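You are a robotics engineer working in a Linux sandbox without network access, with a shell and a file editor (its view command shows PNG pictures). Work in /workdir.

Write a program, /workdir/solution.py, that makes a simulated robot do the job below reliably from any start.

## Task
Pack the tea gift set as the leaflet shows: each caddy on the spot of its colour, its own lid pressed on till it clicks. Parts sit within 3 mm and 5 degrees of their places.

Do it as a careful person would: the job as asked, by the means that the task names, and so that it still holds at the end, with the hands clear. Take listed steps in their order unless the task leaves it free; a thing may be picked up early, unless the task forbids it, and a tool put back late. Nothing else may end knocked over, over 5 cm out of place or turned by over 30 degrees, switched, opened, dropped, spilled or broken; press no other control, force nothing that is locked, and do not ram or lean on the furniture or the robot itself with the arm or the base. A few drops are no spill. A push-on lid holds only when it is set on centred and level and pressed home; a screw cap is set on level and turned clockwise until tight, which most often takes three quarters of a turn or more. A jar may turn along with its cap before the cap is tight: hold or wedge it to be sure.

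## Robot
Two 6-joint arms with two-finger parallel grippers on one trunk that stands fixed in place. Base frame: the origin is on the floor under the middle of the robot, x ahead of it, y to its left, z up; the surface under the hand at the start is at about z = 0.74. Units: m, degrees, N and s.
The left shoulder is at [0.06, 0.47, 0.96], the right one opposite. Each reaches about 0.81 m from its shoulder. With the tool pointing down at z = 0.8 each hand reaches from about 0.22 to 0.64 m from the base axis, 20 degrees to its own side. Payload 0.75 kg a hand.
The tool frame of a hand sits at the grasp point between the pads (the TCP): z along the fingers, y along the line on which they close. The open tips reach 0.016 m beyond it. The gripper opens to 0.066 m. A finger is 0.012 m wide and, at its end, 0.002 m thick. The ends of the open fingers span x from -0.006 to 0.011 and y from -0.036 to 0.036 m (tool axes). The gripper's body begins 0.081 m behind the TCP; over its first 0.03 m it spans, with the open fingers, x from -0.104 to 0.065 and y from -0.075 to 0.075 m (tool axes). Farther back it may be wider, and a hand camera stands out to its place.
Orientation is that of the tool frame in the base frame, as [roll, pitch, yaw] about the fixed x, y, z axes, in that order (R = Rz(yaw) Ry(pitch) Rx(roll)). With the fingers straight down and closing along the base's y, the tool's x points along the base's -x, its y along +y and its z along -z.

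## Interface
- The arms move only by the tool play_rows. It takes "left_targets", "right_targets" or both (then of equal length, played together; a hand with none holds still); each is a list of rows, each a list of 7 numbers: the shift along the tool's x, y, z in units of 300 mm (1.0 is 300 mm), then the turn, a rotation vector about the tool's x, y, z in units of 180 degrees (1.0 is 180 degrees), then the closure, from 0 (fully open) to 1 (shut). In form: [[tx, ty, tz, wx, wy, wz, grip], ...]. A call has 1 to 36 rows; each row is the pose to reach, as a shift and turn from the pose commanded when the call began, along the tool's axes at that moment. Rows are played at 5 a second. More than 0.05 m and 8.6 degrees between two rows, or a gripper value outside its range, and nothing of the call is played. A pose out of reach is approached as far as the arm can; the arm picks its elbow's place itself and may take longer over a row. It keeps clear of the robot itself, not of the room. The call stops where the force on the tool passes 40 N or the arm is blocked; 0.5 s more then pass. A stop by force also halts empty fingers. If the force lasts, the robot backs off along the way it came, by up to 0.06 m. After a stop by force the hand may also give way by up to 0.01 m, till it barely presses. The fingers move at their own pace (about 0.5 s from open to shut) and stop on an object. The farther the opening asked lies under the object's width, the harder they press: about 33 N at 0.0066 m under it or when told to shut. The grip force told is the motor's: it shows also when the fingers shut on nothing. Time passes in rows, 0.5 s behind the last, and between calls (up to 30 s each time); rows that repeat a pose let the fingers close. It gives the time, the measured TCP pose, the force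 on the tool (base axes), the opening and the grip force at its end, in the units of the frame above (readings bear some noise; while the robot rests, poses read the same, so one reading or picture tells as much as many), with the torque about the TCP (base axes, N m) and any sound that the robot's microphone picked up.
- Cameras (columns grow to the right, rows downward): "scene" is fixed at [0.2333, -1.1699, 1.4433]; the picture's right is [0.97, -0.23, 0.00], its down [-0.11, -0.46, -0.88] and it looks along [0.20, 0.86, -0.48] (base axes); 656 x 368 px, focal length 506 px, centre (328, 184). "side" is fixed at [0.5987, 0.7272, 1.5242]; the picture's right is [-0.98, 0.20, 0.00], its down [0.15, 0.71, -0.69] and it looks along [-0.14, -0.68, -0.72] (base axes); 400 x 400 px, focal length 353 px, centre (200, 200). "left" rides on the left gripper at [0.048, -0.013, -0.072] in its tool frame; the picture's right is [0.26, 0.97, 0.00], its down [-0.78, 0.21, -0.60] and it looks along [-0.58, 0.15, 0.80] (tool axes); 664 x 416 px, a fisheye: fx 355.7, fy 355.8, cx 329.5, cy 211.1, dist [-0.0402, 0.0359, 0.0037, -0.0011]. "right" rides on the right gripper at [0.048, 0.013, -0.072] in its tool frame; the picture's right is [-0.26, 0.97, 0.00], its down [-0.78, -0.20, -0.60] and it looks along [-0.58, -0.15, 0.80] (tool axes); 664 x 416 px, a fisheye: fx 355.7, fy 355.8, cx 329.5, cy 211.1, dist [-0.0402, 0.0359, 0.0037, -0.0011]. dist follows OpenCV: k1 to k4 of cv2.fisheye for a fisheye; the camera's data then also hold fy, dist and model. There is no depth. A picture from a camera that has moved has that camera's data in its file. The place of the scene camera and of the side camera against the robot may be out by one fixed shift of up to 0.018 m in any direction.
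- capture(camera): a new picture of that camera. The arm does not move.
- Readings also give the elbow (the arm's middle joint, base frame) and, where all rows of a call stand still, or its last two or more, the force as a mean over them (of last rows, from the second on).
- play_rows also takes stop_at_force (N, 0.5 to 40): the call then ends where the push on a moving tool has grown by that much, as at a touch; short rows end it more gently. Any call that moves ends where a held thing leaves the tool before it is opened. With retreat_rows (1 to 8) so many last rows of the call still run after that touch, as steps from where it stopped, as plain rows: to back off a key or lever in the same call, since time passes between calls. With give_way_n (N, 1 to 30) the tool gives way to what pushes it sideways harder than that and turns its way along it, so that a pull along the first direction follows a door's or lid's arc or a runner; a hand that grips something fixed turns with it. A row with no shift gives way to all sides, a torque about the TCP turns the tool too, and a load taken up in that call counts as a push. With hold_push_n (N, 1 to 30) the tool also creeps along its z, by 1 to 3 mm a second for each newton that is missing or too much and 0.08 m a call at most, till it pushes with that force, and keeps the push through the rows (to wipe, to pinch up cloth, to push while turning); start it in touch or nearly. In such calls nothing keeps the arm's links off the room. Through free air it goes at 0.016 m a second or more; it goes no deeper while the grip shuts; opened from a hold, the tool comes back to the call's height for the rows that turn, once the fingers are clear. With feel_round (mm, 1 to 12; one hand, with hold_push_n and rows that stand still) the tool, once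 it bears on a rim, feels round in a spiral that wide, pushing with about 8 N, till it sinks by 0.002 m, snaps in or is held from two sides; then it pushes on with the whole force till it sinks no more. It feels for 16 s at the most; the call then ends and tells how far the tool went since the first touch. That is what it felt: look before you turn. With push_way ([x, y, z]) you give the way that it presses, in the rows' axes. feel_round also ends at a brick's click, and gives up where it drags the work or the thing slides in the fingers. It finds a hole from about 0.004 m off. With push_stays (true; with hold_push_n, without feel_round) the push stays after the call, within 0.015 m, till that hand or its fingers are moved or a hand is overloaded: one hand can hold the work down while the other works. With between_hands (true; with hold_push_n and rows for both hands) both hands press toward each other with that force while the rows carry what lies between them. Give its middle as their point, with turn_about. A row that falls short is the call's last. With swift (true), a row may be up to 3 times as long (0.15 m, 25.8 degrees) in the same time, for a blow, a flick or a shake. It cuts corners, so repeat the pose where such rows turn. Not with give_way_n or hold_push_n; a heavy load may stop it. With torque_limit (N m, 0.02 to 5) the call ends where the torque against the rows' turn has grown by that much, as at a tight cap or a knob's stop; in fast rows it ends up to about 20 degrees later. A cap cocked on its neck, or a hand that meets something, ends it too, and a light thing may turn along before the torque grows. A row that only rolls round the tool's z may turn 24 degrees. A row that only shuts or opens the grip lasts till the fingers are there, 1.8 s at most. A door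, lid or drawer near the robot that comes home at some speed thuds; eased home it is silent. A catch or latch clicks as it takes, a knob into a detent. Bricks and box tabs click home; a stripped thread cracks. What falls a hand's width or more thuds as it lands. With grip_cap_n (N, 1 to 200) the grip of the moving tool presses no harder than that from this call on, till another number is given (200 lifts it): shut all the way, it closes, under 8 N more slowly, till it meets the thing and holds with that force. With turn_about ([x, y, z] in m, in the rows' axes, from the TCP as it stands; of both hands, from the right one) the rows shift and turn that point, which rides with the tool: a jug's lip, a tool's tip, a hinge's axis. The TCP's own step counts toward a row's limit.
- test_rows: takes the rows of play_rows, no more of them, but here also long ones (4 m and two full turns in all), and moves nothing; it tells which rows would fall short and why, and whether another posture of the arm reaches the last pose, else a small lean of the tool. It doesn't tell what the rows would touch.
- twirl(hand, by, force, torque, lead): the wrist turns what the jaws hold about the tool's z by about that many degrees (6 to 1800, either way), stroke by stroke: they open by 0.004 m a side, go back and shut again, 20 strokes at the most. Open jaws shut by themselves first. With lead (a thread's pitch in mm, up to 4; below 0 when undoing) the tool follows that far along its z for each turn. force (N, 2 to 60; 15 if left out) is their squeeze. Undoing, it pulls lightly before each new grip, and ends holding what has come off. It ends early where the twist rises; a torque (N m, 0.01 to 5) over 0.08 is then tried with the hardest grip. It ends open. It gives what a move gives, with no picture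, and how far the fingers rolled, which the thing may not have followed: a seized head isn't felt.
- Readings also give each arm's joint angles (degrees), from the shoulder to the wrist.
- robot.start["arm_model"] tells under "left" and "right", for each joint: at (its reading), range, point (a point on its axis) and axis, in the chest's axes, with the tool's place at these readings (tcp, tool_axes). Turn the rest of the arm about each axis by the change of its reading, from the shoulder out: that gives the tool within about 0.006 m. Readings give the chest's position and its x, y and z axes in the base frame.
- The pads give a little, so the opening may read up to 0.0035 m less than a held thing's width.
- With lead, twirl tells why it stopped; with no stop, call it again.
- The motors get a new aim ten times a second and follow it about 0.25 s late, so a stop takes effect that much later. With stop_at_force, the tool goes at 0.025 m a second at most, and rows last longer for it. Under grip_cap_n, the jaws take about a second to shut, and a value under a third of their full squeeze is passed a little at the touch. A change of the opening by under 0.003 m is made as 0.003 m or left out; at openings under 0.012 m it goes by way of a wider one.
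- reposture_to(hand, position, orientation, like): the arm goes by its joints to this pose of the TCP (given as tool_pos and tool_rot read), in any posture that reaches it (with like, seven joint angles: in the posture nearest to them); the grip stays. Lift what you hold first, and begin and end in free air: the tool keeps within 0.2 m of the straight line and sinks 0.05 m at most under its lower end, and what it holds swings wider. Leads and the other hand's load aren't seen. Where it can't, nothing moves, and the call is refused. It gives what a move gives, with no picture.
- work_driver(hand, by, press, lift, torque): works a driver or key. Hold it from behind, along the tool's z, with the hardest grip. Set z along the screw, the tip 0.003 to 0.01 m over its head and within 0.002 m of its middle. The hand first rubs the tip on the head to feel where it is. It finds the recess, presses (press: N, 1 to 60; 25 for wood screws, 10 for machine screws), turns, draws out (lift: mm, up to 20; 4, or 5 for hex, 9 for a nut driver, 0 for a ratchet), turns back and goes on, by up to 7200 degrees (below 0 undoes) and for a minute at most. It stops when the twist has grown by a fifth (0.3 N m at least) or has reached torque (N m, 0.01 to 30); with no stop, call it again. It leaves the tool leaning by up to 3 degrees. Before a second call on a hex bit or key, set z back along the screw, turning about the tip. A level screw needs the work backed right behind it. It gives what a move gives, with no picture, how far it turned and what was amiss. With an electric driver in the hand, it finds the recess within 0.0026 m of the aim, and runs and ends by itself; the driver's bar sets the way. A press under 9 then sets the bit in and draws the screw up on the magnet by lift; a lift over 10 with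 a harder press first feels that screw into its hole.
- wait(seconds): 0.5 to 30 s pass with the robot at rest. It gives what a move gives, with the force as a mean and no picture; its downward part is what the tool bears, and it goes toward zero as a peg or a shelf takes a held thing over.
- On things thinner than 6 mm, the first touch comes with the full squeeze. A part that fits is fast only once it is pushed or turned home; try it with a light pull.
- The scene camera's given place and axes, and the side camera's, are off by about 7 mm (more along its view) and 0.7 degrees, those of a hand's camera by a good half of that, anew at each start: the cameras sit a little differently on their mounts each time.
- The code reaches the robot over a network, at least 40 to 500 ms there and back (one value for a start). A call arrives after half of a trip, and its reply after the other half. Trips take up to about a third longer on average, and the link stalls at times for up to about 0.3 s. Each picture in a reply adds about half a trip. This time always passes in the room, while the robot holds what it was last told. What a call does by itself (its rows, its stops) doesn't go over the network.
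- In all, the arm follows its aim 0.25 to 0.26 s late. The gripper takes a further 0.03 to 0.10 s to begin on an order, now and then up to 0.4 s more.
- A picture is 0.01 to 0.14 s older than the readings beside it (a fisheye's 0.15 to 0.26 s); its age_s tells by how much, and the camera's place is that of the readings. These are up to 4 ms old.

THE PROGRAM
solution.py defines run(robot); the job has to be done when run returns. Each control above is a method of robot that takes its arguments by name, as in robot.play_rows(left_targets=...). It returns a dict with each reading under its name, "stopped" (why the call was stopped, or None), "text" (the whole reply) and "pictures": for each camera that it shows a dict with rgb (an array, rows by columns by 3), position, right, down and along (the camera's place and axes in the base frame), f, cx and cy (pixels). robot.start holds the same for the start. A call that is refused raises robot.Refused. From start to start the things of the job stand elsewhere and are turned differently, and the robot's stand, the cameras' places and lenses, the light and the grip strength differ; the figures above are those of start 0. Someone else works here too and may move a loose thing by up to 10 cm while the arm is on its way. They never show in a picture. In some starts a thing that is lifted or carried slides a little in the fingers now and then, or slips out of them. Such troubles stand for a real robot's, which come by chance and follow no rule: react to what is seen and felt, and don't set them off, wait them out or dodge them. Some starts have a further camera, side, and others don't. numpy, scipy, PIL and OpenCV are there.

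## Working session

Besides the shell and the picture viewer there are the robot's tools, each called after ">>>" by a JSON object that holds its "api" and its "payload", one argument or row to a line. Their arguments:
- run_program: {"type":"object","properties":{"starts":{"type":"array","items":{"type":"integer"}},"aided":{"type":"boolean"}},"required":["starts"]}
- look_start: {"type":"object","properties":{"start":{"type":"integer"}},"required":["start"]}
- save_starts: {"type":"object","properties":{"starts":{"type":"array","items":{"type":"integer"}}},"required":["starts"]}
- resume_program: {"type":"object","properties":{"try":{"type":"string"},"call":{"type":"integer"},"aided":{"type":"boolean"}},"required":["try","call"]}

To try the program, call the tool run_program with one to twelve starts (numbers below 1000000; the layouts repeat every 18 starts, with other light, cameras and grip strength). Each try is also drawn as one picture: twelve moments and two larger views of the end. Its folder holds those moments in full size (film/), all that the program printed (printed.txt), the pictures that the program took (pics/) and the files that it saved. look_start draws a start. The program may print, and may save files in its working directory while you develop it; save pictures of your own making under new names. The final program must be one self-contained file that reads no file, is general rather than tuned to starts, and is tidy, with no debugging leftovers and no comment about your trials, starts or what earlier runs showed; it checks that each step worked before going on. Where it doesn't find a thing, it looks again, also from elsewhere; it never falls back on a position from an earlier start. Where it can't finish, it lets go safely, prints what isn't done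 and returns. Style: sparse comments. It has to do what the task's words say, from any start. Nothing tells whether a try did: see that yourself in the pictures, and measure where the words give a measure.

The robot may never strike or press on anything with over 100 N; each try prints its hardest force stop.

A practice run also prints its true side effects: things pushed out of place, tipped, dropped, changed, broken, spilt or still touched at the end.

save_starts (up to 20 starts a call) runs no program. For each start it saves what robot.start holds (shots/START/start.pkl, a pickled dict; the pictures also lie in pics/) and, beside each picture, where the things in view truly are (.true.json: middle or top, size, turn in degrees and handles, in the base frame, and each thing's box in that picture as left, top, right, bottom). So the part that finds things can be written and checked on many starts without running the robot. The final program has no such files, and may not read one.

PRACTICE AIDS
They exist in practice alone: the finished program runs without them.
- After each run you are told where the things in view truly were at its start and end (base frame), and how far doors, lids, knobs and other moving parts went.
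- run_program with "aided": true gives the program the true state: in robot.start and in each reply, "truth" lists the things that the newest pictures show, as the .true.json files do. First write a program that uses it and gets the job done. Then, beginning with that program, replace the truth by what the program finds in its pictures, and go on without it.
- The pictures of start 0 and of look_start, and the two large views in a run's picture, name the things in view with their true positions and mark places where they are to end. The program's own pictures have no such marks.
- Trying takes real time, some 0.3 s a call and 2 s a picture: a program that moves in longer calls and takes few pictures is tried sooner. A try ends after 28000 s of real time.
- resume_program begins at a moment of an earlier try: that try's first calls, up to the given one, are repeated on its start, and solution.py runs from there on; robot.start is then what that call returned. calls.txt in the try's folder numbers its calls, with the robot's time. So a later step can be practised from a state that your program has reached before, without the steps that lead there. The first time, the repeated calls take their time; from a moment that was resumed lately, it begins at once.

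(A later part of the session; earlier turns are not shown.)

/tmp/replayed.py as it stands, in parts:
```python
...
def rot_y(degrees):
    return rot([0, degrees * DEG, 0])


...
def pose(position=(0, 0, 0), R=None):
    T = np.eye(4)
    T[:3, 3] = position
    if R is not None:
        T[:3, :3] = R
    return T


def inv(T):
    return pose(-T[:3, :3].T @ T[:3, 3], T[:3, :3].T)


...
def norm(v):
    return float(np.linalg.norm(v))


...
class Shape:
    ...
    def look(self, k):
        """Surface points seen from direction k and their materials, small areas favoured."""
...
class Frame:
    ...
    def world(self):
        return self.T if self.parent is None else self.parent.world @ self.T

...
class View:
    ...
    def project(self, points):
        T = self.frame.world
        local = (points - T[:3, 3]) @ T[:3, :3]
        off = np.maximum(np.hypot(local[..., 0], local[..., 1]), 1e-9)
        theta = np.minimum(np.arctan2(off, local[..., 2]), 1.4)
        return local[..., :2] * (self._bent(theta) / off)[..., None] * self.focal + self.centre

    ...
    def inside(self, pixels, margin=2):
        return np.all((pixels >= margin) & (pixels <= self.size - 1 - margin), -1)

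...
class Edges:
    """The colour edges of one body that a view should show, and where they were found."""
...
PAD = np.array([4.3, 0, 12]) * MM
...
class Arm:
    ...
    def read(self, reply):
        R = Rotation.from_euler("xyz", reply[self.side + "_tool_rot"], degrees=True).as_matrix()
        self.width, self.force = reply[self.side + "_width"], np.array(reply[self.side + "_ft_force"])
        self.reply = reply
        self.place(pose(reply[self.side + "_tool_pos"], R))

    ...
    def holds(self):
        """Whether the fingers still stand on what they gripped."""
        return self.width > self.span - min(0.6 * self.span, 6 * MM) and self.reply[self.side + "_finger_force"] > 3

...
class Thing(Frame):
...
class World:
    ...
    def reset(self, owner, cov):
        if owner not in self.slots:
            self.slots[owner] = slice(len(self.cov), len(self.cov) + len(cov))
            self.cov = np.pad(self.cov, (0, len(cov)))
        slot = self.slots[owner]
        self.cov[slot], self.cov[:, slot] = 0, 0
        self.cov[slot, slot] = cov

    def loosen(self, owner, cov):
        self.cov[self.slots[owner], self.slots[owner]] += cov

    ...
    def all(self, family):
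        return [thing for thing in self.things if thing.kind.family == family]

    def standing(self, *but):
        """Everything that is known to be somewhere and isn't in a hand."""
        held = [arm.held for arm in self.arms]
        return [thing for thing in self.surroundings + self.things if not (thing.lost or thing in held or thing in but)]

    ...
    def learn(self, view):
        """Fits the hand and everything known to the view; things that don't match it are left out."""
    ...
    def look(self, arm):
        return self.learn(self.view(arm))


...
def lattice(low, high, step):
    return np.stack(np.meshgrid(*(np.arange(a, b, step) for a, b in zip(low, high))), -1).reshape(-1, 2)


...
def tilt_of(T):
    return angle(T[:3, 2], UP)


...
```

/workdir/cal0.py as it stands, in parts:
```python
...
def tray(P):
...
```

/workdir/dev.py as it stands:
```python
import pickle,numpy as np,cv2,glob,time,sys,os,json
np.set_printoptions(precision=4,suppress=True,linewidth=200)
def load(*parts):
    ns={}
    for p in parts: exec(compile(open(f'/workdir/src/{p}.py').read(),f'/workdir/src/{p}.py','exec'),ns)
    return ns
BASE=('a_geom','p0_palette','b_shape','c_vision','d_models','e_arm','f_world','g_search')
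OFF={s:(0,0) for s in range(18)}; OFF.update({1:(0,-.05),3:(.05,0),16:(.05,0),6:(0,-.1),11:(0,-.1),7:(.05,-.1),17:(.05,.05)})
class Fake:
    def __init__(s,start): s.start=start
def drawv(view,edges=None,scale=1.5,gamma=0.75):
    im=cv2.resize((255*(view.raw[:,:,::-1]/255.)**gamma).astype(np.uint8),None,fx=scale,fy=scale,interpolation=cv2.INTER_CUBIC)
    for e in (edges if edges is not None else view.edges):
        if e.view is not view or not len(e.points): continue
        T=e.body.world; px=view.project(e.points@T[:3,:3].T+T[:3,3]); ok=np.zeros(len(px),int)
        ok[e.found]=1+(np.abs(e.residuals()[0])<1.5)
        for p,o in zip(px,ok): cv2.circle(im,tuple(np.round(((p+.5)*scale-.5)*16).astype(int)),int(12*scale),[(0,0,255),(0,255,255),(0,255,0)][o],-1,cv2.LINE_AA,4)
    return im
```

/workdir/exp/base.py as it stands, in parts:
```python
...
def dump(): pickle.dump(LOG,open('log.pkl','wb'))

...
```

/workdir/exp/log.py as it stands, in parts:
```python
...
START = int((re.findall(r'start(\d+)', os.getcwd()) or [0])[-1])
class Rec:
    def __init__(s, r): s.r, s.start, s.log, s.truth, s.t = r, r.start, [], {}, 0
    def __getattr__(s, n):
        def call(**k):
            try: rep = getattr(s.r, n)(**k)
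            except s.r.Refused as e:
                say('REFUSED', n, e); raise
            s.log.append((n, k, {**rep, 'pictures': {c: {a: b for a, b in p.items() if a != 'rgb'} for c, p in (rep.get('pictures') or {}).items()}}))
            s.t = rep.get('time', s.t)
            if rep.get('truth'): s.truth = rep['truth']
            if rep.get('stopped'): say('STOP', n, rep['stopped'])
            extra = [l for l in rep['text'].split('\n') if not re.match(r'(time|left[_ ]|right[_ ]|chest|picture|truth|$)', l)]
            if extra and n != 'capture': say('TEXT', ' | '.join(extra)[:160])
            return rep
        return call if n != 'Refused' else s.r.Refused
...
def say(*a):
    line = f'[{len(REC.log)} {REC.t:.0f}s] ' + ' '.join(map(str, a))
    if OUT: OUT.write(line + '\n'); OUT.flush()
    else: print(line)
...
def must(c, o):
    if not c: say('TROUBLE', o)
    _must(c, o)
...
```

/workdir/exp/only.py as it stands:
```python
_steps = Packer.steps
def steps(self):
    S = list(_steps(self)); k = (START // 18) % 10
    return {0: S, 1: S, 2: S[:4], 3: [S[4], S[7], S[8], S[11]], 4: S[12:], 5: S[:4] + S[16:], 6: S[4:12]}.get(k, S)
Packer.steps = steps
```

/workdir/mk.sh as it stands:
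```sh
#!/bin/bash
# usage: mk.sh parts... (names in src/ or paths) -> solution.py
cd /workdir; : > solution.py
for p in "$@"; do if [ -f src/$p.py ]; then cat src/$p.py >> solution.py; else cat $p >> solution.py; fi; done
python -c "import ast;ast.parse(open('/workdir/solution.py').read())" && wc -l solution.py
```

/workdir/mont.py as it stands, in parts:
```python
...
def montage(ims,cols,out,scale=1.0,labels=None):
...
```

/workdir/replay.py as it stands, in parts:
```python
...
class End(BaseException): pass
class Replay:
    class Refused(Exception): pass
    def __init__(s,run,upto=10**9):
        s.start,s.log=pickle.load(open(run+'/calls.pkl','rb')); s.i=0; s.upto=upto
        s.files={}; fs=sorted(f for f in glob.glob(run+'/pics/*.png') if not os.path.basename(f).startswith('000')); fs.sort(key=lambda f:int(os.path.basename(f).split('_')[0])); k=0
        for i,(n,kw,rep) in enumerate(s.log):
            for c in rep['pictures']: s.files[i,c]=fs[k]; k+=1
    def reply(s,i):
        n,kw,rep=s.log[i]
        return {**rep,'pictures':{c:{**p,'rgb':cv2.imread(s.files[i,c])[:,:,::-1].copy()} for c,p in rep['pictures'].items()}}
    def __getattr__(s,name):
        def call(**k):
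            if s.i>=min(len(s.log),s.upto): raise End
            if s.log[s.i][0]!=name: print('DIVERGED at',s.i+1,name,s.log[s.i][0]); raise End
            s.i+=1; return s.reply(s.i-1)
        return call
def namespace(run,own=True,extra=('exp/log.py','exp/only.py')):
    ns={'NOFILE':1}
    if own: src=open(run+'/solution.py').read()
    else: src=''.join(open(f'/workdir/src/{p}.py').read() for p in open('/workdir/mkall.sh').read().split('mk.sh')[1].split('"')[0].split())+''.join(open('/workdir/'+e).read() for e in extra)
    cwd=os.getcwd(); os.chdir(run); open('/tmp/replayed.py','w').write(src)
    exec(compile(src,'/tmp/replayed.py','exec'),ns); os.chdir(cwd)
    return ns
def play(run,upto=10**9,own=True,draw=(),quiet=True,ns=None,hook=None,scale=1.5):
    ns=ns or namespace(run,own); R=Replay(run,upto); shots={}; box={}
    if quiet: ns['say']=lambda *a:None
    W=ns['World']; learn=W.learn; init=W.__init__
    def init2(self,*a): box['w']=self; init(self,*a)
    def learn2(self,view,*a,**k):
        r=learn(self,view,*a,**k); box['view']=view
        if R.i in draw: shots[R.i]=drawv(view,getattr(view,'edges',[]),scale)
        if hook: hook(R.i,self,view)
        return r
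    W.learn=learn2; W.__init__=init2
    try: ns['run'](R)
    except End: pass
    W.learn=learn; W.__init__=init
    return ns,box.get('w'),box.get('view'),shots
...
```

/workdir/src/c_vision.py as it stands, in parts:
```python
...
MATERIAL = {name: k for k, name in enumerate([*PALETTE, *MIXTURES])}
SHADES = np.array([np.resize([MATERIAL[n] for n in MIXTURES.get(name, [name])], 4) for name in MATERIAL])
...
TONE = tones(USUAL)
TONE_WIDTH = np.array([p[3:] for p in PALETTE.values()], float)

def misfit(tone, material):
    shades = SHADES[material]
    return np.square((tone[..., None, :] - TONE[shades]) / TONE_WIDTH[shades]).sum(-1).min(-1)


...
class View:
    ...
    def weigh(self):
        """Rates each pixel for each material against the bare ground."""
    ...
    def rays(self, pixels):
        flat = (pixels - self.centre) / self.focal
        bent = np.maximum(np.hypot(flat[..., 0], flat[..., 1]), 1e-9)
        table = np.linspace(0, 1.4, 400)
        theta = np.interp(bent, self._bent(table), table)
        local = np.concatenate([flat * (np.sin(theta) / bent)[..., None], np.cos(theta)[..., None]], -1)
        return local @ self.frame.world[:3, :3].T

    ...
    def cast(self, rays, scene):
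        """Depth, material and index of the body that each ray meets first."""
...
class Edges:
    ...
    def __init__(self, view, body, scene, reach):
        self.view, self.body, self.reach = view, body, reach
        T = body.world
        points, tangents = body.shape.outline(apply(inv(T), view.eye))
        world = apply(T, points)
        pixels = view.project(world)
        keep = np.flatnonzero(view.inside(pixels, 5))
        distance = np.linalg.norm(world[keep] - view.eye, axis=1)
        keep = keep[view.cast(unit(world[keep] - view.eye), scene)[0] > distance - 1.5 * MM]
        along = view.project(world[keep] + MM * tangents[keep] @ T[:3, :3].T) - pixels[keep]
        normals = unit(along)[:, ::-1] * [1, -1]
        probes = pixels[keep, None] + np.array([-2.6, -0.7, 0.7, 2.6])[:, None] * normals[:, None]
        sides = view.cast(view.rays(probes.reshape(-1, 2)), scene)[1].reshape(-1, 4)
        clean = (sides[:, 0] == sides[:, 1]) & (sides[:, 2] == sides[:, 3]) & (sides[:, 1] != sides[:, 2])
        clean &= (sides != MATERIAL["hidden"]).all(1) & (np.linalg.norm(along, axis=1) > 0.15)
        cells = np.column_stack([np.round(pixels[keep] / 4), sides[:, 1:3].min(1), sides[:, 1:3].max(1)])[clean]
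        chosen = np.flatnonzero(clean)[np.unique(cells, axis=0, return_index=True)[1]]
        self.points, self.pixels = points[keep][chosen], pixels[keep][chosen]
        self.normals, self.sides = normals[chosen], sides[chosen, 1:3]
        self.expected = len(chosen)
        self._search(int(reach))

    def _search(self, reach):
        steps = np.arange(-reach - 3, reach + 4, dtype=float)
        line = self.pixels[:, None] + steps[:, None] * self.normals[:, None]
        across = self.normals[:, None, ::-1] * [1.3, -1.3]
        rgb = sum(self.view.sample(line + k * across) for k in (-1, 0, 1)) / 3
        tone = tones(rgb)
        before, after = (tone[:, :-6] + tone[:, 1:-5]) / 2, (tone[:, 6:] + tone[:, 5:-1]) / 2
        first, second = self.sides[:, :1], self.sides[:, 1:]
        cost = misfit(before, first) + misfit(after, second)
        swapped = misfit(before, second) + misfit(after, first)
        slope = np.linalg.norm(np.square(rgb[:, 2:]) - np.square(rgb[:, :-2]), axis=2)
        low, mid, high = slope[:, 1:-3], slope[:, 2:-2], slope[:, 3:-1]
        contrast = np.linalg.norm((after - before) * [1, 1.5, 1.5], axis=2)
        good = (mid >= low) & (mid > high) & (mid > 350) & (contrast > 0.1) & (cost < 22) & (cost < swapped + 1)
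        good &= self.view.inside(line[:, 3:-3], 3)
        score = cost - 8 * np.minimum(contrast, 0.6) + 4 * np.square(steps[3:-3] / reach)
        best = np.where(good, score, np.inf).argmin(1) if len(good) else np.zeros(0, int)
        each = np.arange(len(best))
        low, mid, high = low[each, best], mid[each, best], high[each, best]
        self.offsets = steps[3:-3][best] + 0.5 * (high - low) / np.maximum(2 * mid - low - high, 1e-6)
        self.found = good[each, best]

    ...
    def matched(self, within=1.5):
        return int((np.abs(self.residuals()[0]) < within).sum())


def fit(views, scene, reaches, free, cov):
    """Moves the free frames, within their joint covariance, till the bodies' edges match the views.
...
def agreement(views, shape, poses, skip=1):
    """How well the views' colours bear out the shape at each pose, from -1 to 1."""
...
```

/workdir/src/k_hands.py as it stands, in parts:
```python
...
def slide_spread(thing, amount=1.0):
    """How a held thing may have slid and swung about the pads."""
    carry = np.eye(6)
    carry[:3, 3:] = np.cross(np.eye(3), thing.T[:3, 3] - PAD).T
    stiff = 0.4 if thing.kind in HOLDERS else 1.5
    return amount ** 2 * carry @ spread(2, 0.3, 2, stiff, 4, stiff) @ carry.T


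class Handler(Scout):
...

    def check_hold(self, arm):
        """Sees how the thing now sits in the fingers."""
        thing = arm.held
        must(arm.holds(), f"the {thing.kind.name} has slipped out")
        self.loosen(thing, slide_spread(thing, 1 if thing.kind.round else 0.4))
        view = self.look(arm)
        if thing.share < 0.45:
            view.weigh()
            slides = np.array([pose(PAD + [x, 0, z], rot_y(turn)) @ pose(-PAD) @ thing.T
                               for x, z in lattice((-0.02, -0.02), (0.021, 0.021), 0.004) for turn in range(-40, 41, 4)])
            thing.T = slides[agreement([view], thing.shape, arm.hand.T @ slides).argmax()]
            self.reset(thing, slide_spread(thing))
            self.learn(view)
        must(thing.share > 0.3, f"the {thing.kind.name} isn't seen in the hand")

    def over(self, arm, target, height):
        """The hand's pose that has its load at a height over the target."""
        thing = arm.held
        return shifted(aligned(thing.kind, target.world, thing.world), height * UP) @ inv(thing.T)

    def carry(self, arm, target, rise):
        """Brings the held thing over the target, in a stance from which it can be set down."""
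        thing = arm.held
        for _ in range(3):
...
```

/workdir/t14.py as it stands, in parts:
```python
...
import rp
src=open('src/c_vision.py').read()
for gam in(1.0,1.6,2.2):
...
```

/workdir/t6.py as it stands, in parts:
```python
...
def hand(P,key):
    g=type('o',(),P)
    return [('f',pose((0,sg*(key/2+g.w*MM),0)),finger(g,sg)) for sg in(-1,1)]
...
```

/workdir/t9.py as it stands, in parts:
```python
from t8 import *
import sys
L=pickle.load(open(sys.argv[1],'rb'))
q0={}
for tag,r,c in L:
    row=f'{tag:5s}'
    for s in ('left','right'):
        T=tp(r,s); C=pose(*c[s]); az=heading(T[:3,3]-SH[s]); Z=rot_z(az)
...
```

View /workdir/v/r.png

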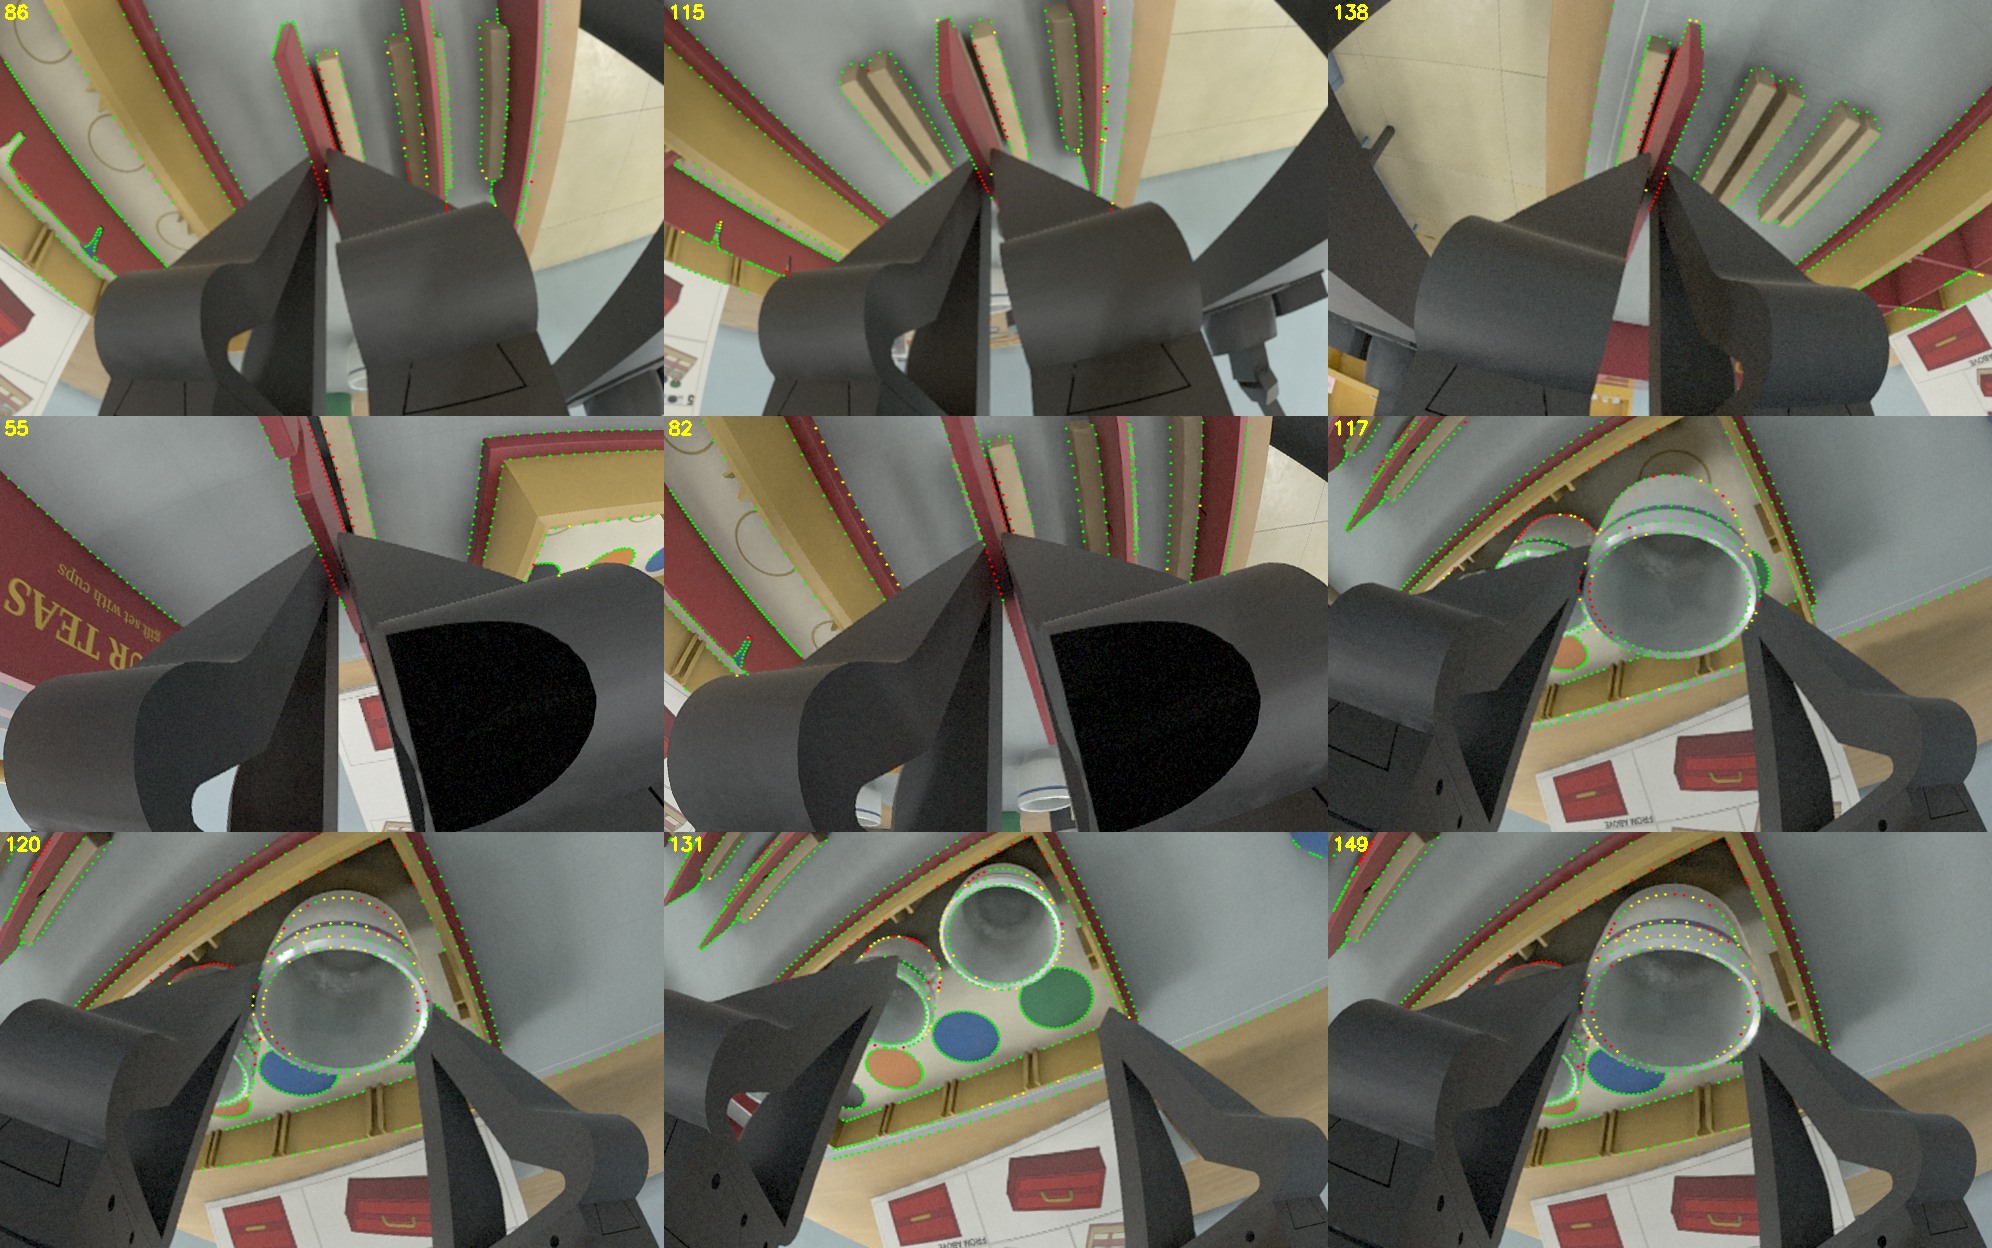

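```bash
cd /workdir && python - <<'E'
s=open('src/c_vision.py').read()
s=s.replace('''        sides = view.cast(view.rays(probes.reshape(-1, 2)), scene)[1].reshape(-1, 4)
''','''        sides, owners = (a.reshape(-1, 4) for a in view.cast(view.rays(probes.reshape(-1, 2)), scene)[1:])
        own = owners == [*scene, *view.fingers].index(body)
''')
s=s.replace('''        clean &= (sides != MATERIAL["hidden"]).all(1) & (np.linalg.norm(along, axis=1) > 0.15)
''','''        clean &= ((sides != MATERIAL["hidden"]) & (own | (sides != MATERIAL["finger"]))).all(1)
        clean &= own.any(1) & (np.linalg.norm(along, axis=1) > 0.15)
''')
s=s.replace("self.normals, self.sides = normals[chosen], sides[chosen, 1:3]","self.normals, self.sides, self.own = normals[chosen], sides[chosen, 1:3], own[chosen, 1:3]")
s=s.replace('''        cost = misfit(before, first) + misfit(after, second)
        swapped = misfit(before, second) + misfit(after, first)
''','''        fits, crossed = (misfit(before, first), misfit(after, second)), (misfit(before, second), misfit(after, first))
        # What lies behind a body may be in deep shade or not modelled: it only has to differ from the body.
        cost = sum(np.where(self.own[:, k, None] | (crossed[k] < fits[1 - k] + 6), fits[k], np.minimum(fits[k], 9))
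                   for k in (0, 1))
        swapped = sum(crossed)
''')
open('src/c_vision.py','w').write(s)

s=open('src/k_hands.py').read()
a=s.index('    def check_hold(');b=s.index('    def over(')
s=s[:a]+'''    def check_hold(self, arm):
        """Sees how the thing now sits in the fingers; a slide is believed only if it fits the picture much better."""
        thing = arm.held
        must(arm.holds(), f"the {thing.kind.name} has slipped out")
        self.loosen(thing, slide_spread(thing, 0.3 if thing.kind.round else 0.12))
        view = self.look(arm)
        starts = [thing.T]
        if thing.share < 0.5:
            view.weigh()
            slides = np.array([pose(PAD + [x, 0, z], rot_y(turn)) @ pose(-PAD) @ thing.T
                               for x, z in lattice((-0.02, -0.02), (0.021, 0.021), 0.004) for turn in range(-40, 41, 4)])
            starts.append(slides[agreement([view], thing.shape, arm.hand.T @ slides).argmax()])
        for T in starts:
            slid = Thing(thing.kind, T, arm.hand)
            scene = [slid, *(other for other in self.scene(view) if other is not thing)]
            edges = fit([view], scene, {slid: 25}, [slid], slide_spread(slid, 2))[0][0]
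            if edges.matched() > max(1.2 * thing.matched + 5, 0.55 * edges.expected):
                thing.T = slid.T
                self.reset(thing, slide_spread(thing, 0.5))
                self.learn(view)
        must(thing.share > 0.25, f"the {thing.kind.name} isn't seen in the hand")

'''+s[b:]
open('src/k_hands.py','w').write(s)

s=open('replay.py').read()
s=s.replace('''    def __getattr__(s,name):
        def call(**k):
            if s.i>=min(len(s.log),s.upto): raise End
''','''    def __getattr__(s,name):
        def call(**k):
            t=tag(name)
            if s.own: s.seen.append(t)
            elif s.i<len(s.log) and s.tags[s.i]!=t:
                same=[j for j in range(s.i-1,max(s.i-8,0),-1) if s.tags[j]==t]
                ahead=[j for j in range(s.i,min(s.i+14,len(s.log))) if s.tags[j]==t]
                if same and all(x[0]==t[0] or x[1:3]==t[1:3] for x in s.tags[same[0]:s.i]) and len({x[1:3] for x in s.tags[same[0]:s.i]})==1:
                    return s.reply(max(j for j in range(s.i) if s.log[j][0]==name))
                if not ahead: print('DIVERGED at',s.i+1,t,s.tags[s.i]); raise End
                s.i=ahead[0]
            if s.i>=min(len(s.log),s.upto): raise End
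''')
s=s.replace("class Replay:","""def tag(name):
    f=sys._getframe(2); N=[]
    while f: N.append(f.f_code.co_name); f=f.f_back
    N=[n for n in N[::-1] if n in ('survey','search','pick','place','recover','inspect','watch','travel','settle','jaws','check_hold','carry','line_up','press','rest','release','withdraw','park','sync','sits')]
    return (name,*N)
class Replay:""")
s=s.replace("s.i=0; s.upto=upto","s.i=0; s.upto=upto; s.own=True; s.seen=[]; s.tags=[l[2].get('tag') for l in s.log]")
s=s.replace("    if quiet: ns['say']","""    if not own:
        R.own=False
        if R.tags[0] is None:
            if not os.path.exists(run+'/tags.pkl'):
                n0=namespace(run); n0['say']=lambda *a:None; n0['print']=lambda *a:None; R0=Replay(run)
                try: n0['run'](R0)
                except End: pass
                pickle.dump(R0.seen,open(run+'/tags.pkl','wb'))
            R.tags=pickle.load(open(run+'/tags.pkl','rb')); R.log=R.log[:len(R.tags)]
    ns['POS']=R
    if quiet: ns['say']""")
open('replay.py','w').write(s)
s=open('exp/log.py').read()
s=s.replace("s.log.append((n, k, {**rep,","s.log.append((n, k, {**rep, 'tag': tag(n),")
s=s.replace("class Rec:","""import sys
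def tag(name):
    f=sys._getframe(2); N=[]
    while f: N.append(f.f_code.co_name); f=f.f_back
    return (name,*[n for n in N[::-1] if n in ('survey','search','pick','place','recover','inspect','watch','travel','settle','jaws','check_hold','carry','line_up','press','rest','release','withdraw','park','sync','sits')])
class Rec:""").replace("f'[{len(REC.log)} {REC.t:.0f}s] '","f'[{POS.i if \"POS\" in globals() else len(REC.log)} {REC.t:.0f}s] '")
open('exp/log.py','w').write(s)
E
export OMP_NUM_THREADS=1; (python replay.py runs/013_start36 138 cur say > /tmp/a.txt 2>&1 &  python replay.py runs/013_start72 131 cur say > /tmp/b.txt 2>&1; wait); grep -E "hold|DIV|TROU|CRASH|rror|released" /tmp/a.txt | cut -c1-130| tail -22; echo; grep -E "hold|DIV|TROU|CRASH|rror|released" /tmp/b.txt | cut -c1-130 | tail -12
python - <<'E'
from replay import *
R=Replay('runs/013_start108')
montage([R.reply(i-1)['pictures']['left']['rgb'][:,:,::-1] for i in (17,19,21,23)],2,'v/r.png',1.3)
print([t for t in R.reply(18)['truth']][:2])
E
```

```text
DIVERGED at 43 ('play_rows', 'survey', 'search', 'travel', 'park') ('play_rows', 'pick', 'inspect', 'travel')
ValueError: max() iterable argument is empty

[68 170s]  hold 129/158 moved [-0.8 -0.2 -0.4  0.2  0.4 -0.1] w 48.6 est-true [-0.8  0.1  0.4] tilt 0.8/1
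[70 177s]  hold 137/150 moved [-0.  -0.1  0.2  0.1  0.  -0.1] w 48.6 est-true [-0.2  0.4  0.5] tilt 0.2/0
[75 184s]  hold 129/156 moved [-0.3 -0.1  0.2  0.1 -0.2 -0.1] w 48.6 est-true [-0.5 -0.1  0. ] tilt 0.2/0
[84 197s]  released 139/155 off [-0.3 -0.1  0.2 -0.2  0.1 -0. ] est-true [-0.2 -0.  -0.4] tilt 0.2/0
[94 212s]  hold 116/143 moved [-0.9 -0.   0.3 -0.1 -0.6 -0. ] w 48.3 est-true [-0.6  0.6  0. ] tilt 0.3/0
[96 218s]  hold 122/139 moved [ 0.1  0.  -0.  -0.   0.2 -0. ] w 48.3 est-true [-0.9  0.5  0.1] tilt 0.7/1
[100 224s]  hold 123/141 moved [ 0.2 -0.1 -0.1  0.   0.3 -0. ] w 48.3 est-true [-0.   0.1  0.1] tilt 0.4/0
[104 230s]  released 127/141 off [-0.4  1.1  0.1  0.  -0.   0. ] est-true [-0.4  0.1 -0.5] tilt 0.0/0
[114 249s]  hold 112/135 moved [-0.3 -0.  -0.  -0.  -0.4 -0. ] w 48.3 est-true [-1.1  0.4 -0.7] tilt 1.0/0
[117 259s]  hold 109/133 moved [ 0.6  0.1 -0.3 -0.2  0.8  0. ] w 48.3 est-true [-0.5  0.9  0.4] tilt 1.5/2
[120 263s]  hold 108/137 moved [-0.1 -0.2  0.   0.2 -0.1 -0. ] w 48.3 est-true [-0.3 -0.3 -0. ] tilt 0.0/0
[131 280s]  released 100/114 off [-4.2  2.9  0.2 -0.4 -0.  -0. ] est-true [-0.1  0.1 -0.3] tilt 0.4/0
[{'name': 'long divider', 'centre': [0.485, -0.22, 0.765], 'size': [0.263, 0.003, 0.032], 'yaw': 0.0, 'tilt': 0, 'foot_top_z': [0.749, 0.781]}, {'name': 'short divider', 'centre': [0.33, -0.02, 0.765], 'size': [0.13, 0.003, 0.032], 'yaw': -90.0, 'tilt': 0, 'foot_top_z': [0.749, 0.781]}]
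```

View /workdir/v/r.png

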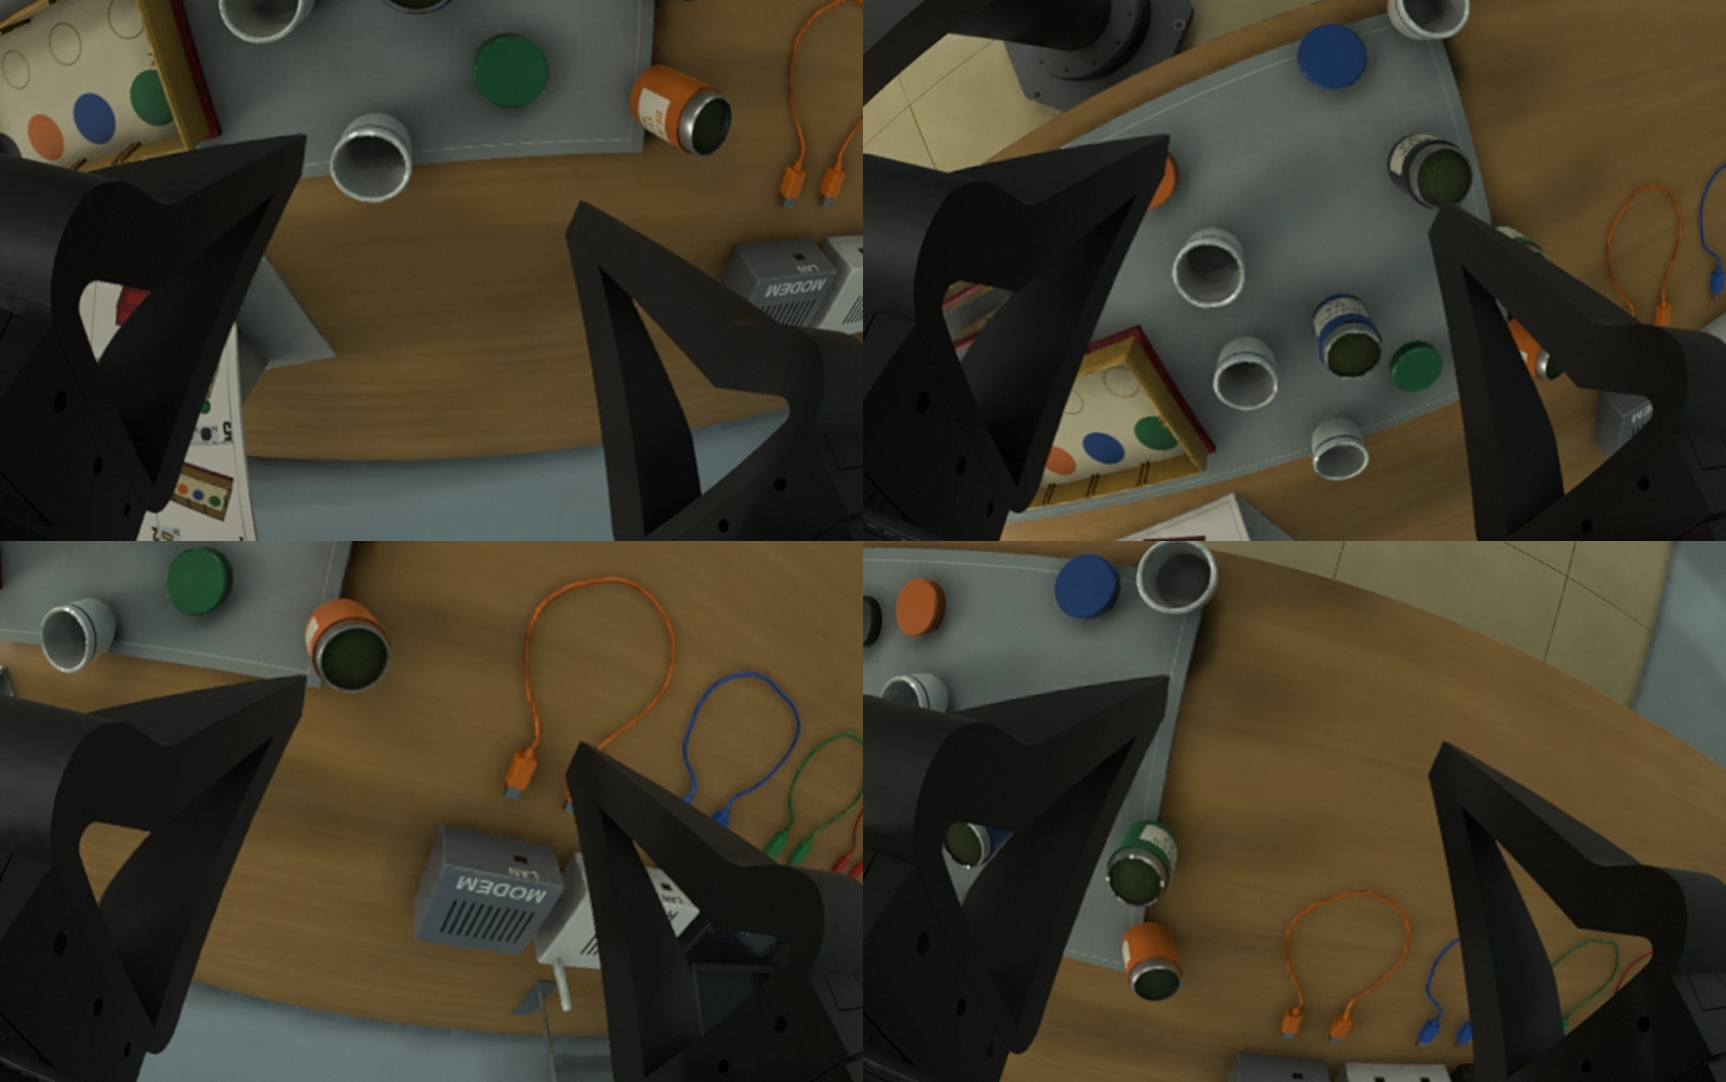

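```bash
cd /workdir && grep FOUND /tmp/a.txt | cut -c1-800; python - <<'E'
import glob,json,pickle,numpy as np
for f in sorted(glob.glob('/workdir/shots/*/start.pkl'))[:20]+sorted(glob.glob('/workdir/runs/01*/calls.pkl')):
    s=pickle.load(open(f,'rb')); s=s[0] if isinstance(s,tuple) else s
    print(f.split('/')[-2],[ (round(s['pictures'][c]['f']),s['pictures'][c]['rgb'].shape[:2]) for c in ('left','right')],end='; ')
E
```

```text
[42 84s] FOUND [('cover', 491, -410, 0), ('long divider', 488, -219, 0), ('short divider', 413, -20, 0), ('short divider', 373, -20, 0), ('short divider', 333, -20, 0), ('green caddy', 520, 429, 0), ('blue caddy', 527, 283, 0), ('black caddy', 424, 380, 0), ('green lid', 599, 331, 0), ('blue lid', 326, 343, 0), ('orange lid', 356, 187, 0), ('black lid', 374, 111, 0), ('cup', 527, 197, 0), ('cup', 433, 209, 0), ('cup', 641, 239, 0), ('cup', 311, 415, 1)] missing ['orange caddy'] 33s
0 [(356, (416, 664)), (356, (416, 664))]; 1 [(356, (416, 664)), (356, (416, 664))]; 10 [(356, (416, 664)), (356, (416, 664))]; 11 [(356, (416, 664)), (356, (416, 664))]; 12 [(356, (416, 664)), (356, (416, 664))]; 13 [(356, (416, 664)), (356, (416, 664))]; 14 [(356, (416, 664)), (356, (416, 664))]; 15 [(356, (416, 664)), (356, (416, 664))]; 16 [(356, (416, 664)), (356, (416, 664))]; 17 [(356, (416, 664)), (356, (416, 664))]; 2 [(356, (416, 664)), (356, (416, 664))]; 3 [(356, (416, 664)), (356, (416, 664))]; 4 [(356, (416, 664)), (356, (416, 664))]; 5 [(356, (416, 664)), (356, (416, 664))]; 6 [(356, (416, 664)), (356, (416, 664))]; 7 [(356, (416, 664)), (356, (416, 664))]; 8 [(356, (416, 664)), (356, (416, 664))]; 9 [(356, (416, 664)), (356, (416, 664))]; 011_start36 [(356, (416, 664)), (356, (416, 664))]; 011_start54 [(356, (416, 664)), (356, (416, 664))]; 011_start72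 [(356, (416, 664)), (356, (416, 664))]; 012_start36 [(356, (416, 664)), (356, (416, 664))]; 013_start108 [(356, (416, 664)), (356, (416, 664))]; 013_start36 [(356, (416, 664)), (356, (416, 664))]; 013_start72 [(356, (416, 664)), (356, (416, 664))]; 013_start90 [(356, (416, 664)), (356, (416, 664))]; 
```

```bash
cd /workdir && cat > t25.py <<'E'
from replay import *
run=sys.argv[1]; ns=namespace(run,False); globals().update({k:v for k,v in ns.items() if k[:2]!='__' and k not in('run','tag')})
S=ns['settle_in']; ims=[]
def si(world,kind,views,T):
    r=S(world,kind,views,T)
    if kind.name==sys.argv[2]:
        print(kind.name,(T[:3,3]*1e3).round(),round(tilt_of(T)),'agree',agreement(views,kind.shape,T[None]).round(2),'->',round(r[0],2),(r[1][:3,3]*1e3).round(),round(tilt_of(r[1])),agreement(views,kind.shape,r[1][None]).round(2))
        if not ims:
            th=Thing(kind,r[1])
            for v in views:
                px=v.project(th.centre)
                if v.inside(px) and norm(v.eye-th.centre)<.5:
                    e=Edges(v,th,[th,*world.standing()],5); im=np.pad(drawv(v,[e],3),((200,200),(200,200),(0,0))); x,y=(px*3).astype(int)+200; ims.append(im[y-180:y+180,x-180:x+180])
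    return r
ns['settle_in']=si
play(run,42,False,ns=ns); montage(ims,4,'v/r.png')
E
export OMP_NUM_THREADS=1; python t25.py runs/013_start36 'orange caddy'
```

```text
orange caddy [620. 450. 749.] 0 agree [0.3] -> 0.32 [620. 456. 749.] 0 [0.3]
orange caddy [355. 185. 749.] 0 agree [0.2] -> 0.27 [357. 186. 749.] 0 [0.2]
orange caddy [425. 380. 749.] 0 agree [0.1] -> 0.36 [425. 380. 749.] 0 [0.1]
orange caddy [ 270. -285.  740.] 0 agree [0.1] -> 0.08 [ 268. -286.  740.] 2 [0.1]
orange caddy [558.  -4. 773.] 90 agree [0.2] -> 0.13 [559.  -6. 777.] 97 [0.2]
orange caddy [594. 437. 773.] 90 agree [0.2] -> 0.27 [593. 436. 771.] 80 [0.2]
orange caddy [364. 204. 773.] 90 agree [0.2] -> 0.18 [364. 203. 762.] 82 [0.2]
orange caddy [558. -65. 773.] 90 agree [0.2] -> 0.2 [561. -66. 768.] 88 [0.1]
DIVERGED at 43 ('play_rows', 'survey', 'search', 'travel', 'park') ('play_rows', 'pick', 'inspect', 'travel')
```

View /workdir/v/r.png

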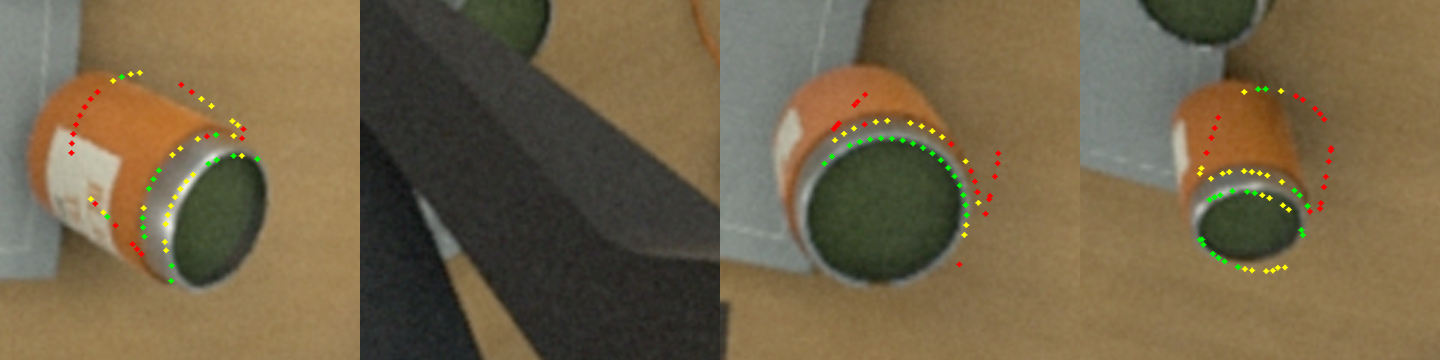

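```bash
cd /workdir && python - <<'E'
s=open('src/c_vision.py').read()
s=s.replace('''def misfit(tone, material):
    shades = SHADES[material]
    return np.square((tone[..., None, :] - TONE[shades]) / TONE_WIDTH[shades]).sum(-1).min(-1)
''','''def misfit(tone, material, shaded=False):
    off = (tone[..., None, :] - TONE[SHADES[material]]) / TONE_WIDTH[SHADES[material]]
    if shaded:
        off[..., 0] = np.maximum(off[..., 0], -1.5)
    return np.square(off).sum(-1).min(-1)
''')
s=s.replace('''        # What lies behind a body may be in deep shade or not modelled: it only has to differ from the body.
        cost = sum(np.where(self.own[:, k, None] | (crossed[k] < fits[1 - k] + 6), fits[k], np.minimum(fits[k], 9))
                   for k in (0, 1))
''','''        # What lies behind a body may be in deep shade, so long as it differs from the body.
        cost = sum(np.where(self.own[:, k, None] | (crossed[k] < fits[1 - k] + 6), fits[k],
                            misfit(side, self.sides[:, k, None], True)) for k, side in enumerate((before, after)))
''')
open('src/c_vision.py','w').write(s)
E
cat > t26.py <<'E'
from replay import *
run=sys.argv[1]; ns=namespace(run,False); inv=ns['inv']
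def hook(i,w,v):
    if not hasattr(w,'colours') and len(w.things)<3:
        T=inv(w.tray.T)@w.mat.T; print(i,(T[:2,3]*1e3).round(1),round(ns['heading'](T[:,0]),1),f'{w.mat.matched}/{w.mat.expected}',f'{w.tray.matched}/{w.tray.expected}',end=' | ')
play(run,42,False,ns=ns,hook=hook,quiet=False)
E
export OMP_NUM_THREADS=1; python t26.py runs/013_start36 > /tmp/a.txt & python t26.py runs/013_start108 >/tmp/b.txt; wait; cat /tmp/a.txt /tmp/b.txt
```

```text
5 [-55.7  -6.2] 0.2 59/67 398/400 | 7 [-55.7  -3.4] 0.1 57/87 302/324 | 9 [-55.6  -3.5] 0.1 35/42 365/369 | 11 [-55.6  -3.2] 0.1 51/59 308/318 | 13 [-55.7  -3.6] 0.1 33/41 312/334 | 15 [-55.5  -1.7] 0.1 66/90 301/312 | 17 [-55.5  -1.2] 0.1 23/32 197/197 | 19 [-55.5  -0.4] 0.0 79/95 201/207 | 21 [-55.4  -0.4] 0.0 23/34 0/0 | 23 [-55.4  -0.4] 0.1 41/63 0/0 | 26 [-55.5  -0.4] 0.0 51/64 362/375 | 28 [-55.5  -0.3] 0.0 59/86 313/315 | 30 [-55.5  -0.3] 0.0 23/36 341/351 | 32 [-55.5  -0.3] 0.0 51/73 298/300 | 34 [-55.5  -0.3] 0.0 60/79 300/303 | 36 [-55.5  -0.3] 0.0 50/79 363/371 | 38 [-55.5  -0.5] 0.0 22/39 243/246 | 40 [-55.5  -0.6] 0.0 76/99 15/15 | 42 [-55.4  -0.6] 0.0 11/29 18/18 | [42 84s] FOUND [('cover', 493, -408, 0), ('long divider', 490, -217, 0), ('short divider', 413, -18, 0), ('short divider', 373, -18, 0), ('short divider', 334, -21, 0), ('green caddy', 518, 430, 0), ('blue caddy', 526, 284, 0), ('orange caddy', 619, 448, 19), ('black caddy', 423, 381, 0), ('green lid', 598, 333, 0), ('blue lid', 325, 344, 0), ('orange lid', 356, 188, 0), ('black lid', 374, 112, 0), ('cup', 432, 211, 0), ('cup', 527, 199, 0), ('cup', 310, 416, 1), ('cup', 640, 241, 0)] missing [] 33s
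[42 84s] PICK long divider right lean 28 x -35 cost 0.9 final at [ 490. -218.  765.] q [ 39.  30. 110. -45.  27.  76.]
5 [-55.2 -13.3] 0.3 52/61 355/357 | 7 [-55.5 -10.4] 0.2 53/82 271/299 | 9 [-55.5 -10. ] 0.2 31/34 333/341 | 11 [-55.5  -9.8] 0.2 50/55 288/293 | 13 [-55.5 -10.1] 0.2 30/36 273/303 | 15 [-55.3  -7.8] 0.2 57/84 305/320 | 17 [-55.4  -7.1] 0.2 16/30 145/149 | 19 [-55.3  -6.3] 0.1 59/82 188/191 | 21 [-55.3  -6. ] 0.1 17/30 0/0 | 23 [-55.3  -5.8] 0.1 24/62 0/0 | 26 [-55.3  -5.8] 0.1 47/56 355/367 | 28 [-55.4  -5.6] 0.1 56/81 319/323 | 30 [-55.4  -5.5] 0.1 21/30 332/351 | 32 [-55.4  -5.3] 0.1 46/57 270/273 | 34 [-55.4  -5.2] 0.1 50/64 293/297 | 36 [-55.3  -5.3] 0.1 47/76 391/401 | 38 [-55.2  -3.7] 0.1 21/38 156/164 | 40 [-55.3  -2.6] 0.1 74/100 17/18 | 42 [-55.3  -2.6] 0.1 7/24 7/7 | [42 96s] FOUND [('cover', 494, -408, 0), ('long divider', 491, -217, 0), ('short divider', 415, -16, 0), ('short divider', 375, -17, 0), ('short divider', 335, -19, 0), ('green caddy', 425, 383, 0), ('blue caddy', 528, 286, 0), ('orange caddy', 620, 451, 19), ('green lid', 599, 336, 0), ('blue lid', 327, 346, 0), ('orange lid', 357, 190, 0), ('black lid', 376, 114, 0), ('cup', 434, 212, 0), ('cup', 528, 200, 0), ('cup', 311, 418, 1), ('cup', 642, 243, 0)] missing ['black caddy'] 32s
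```

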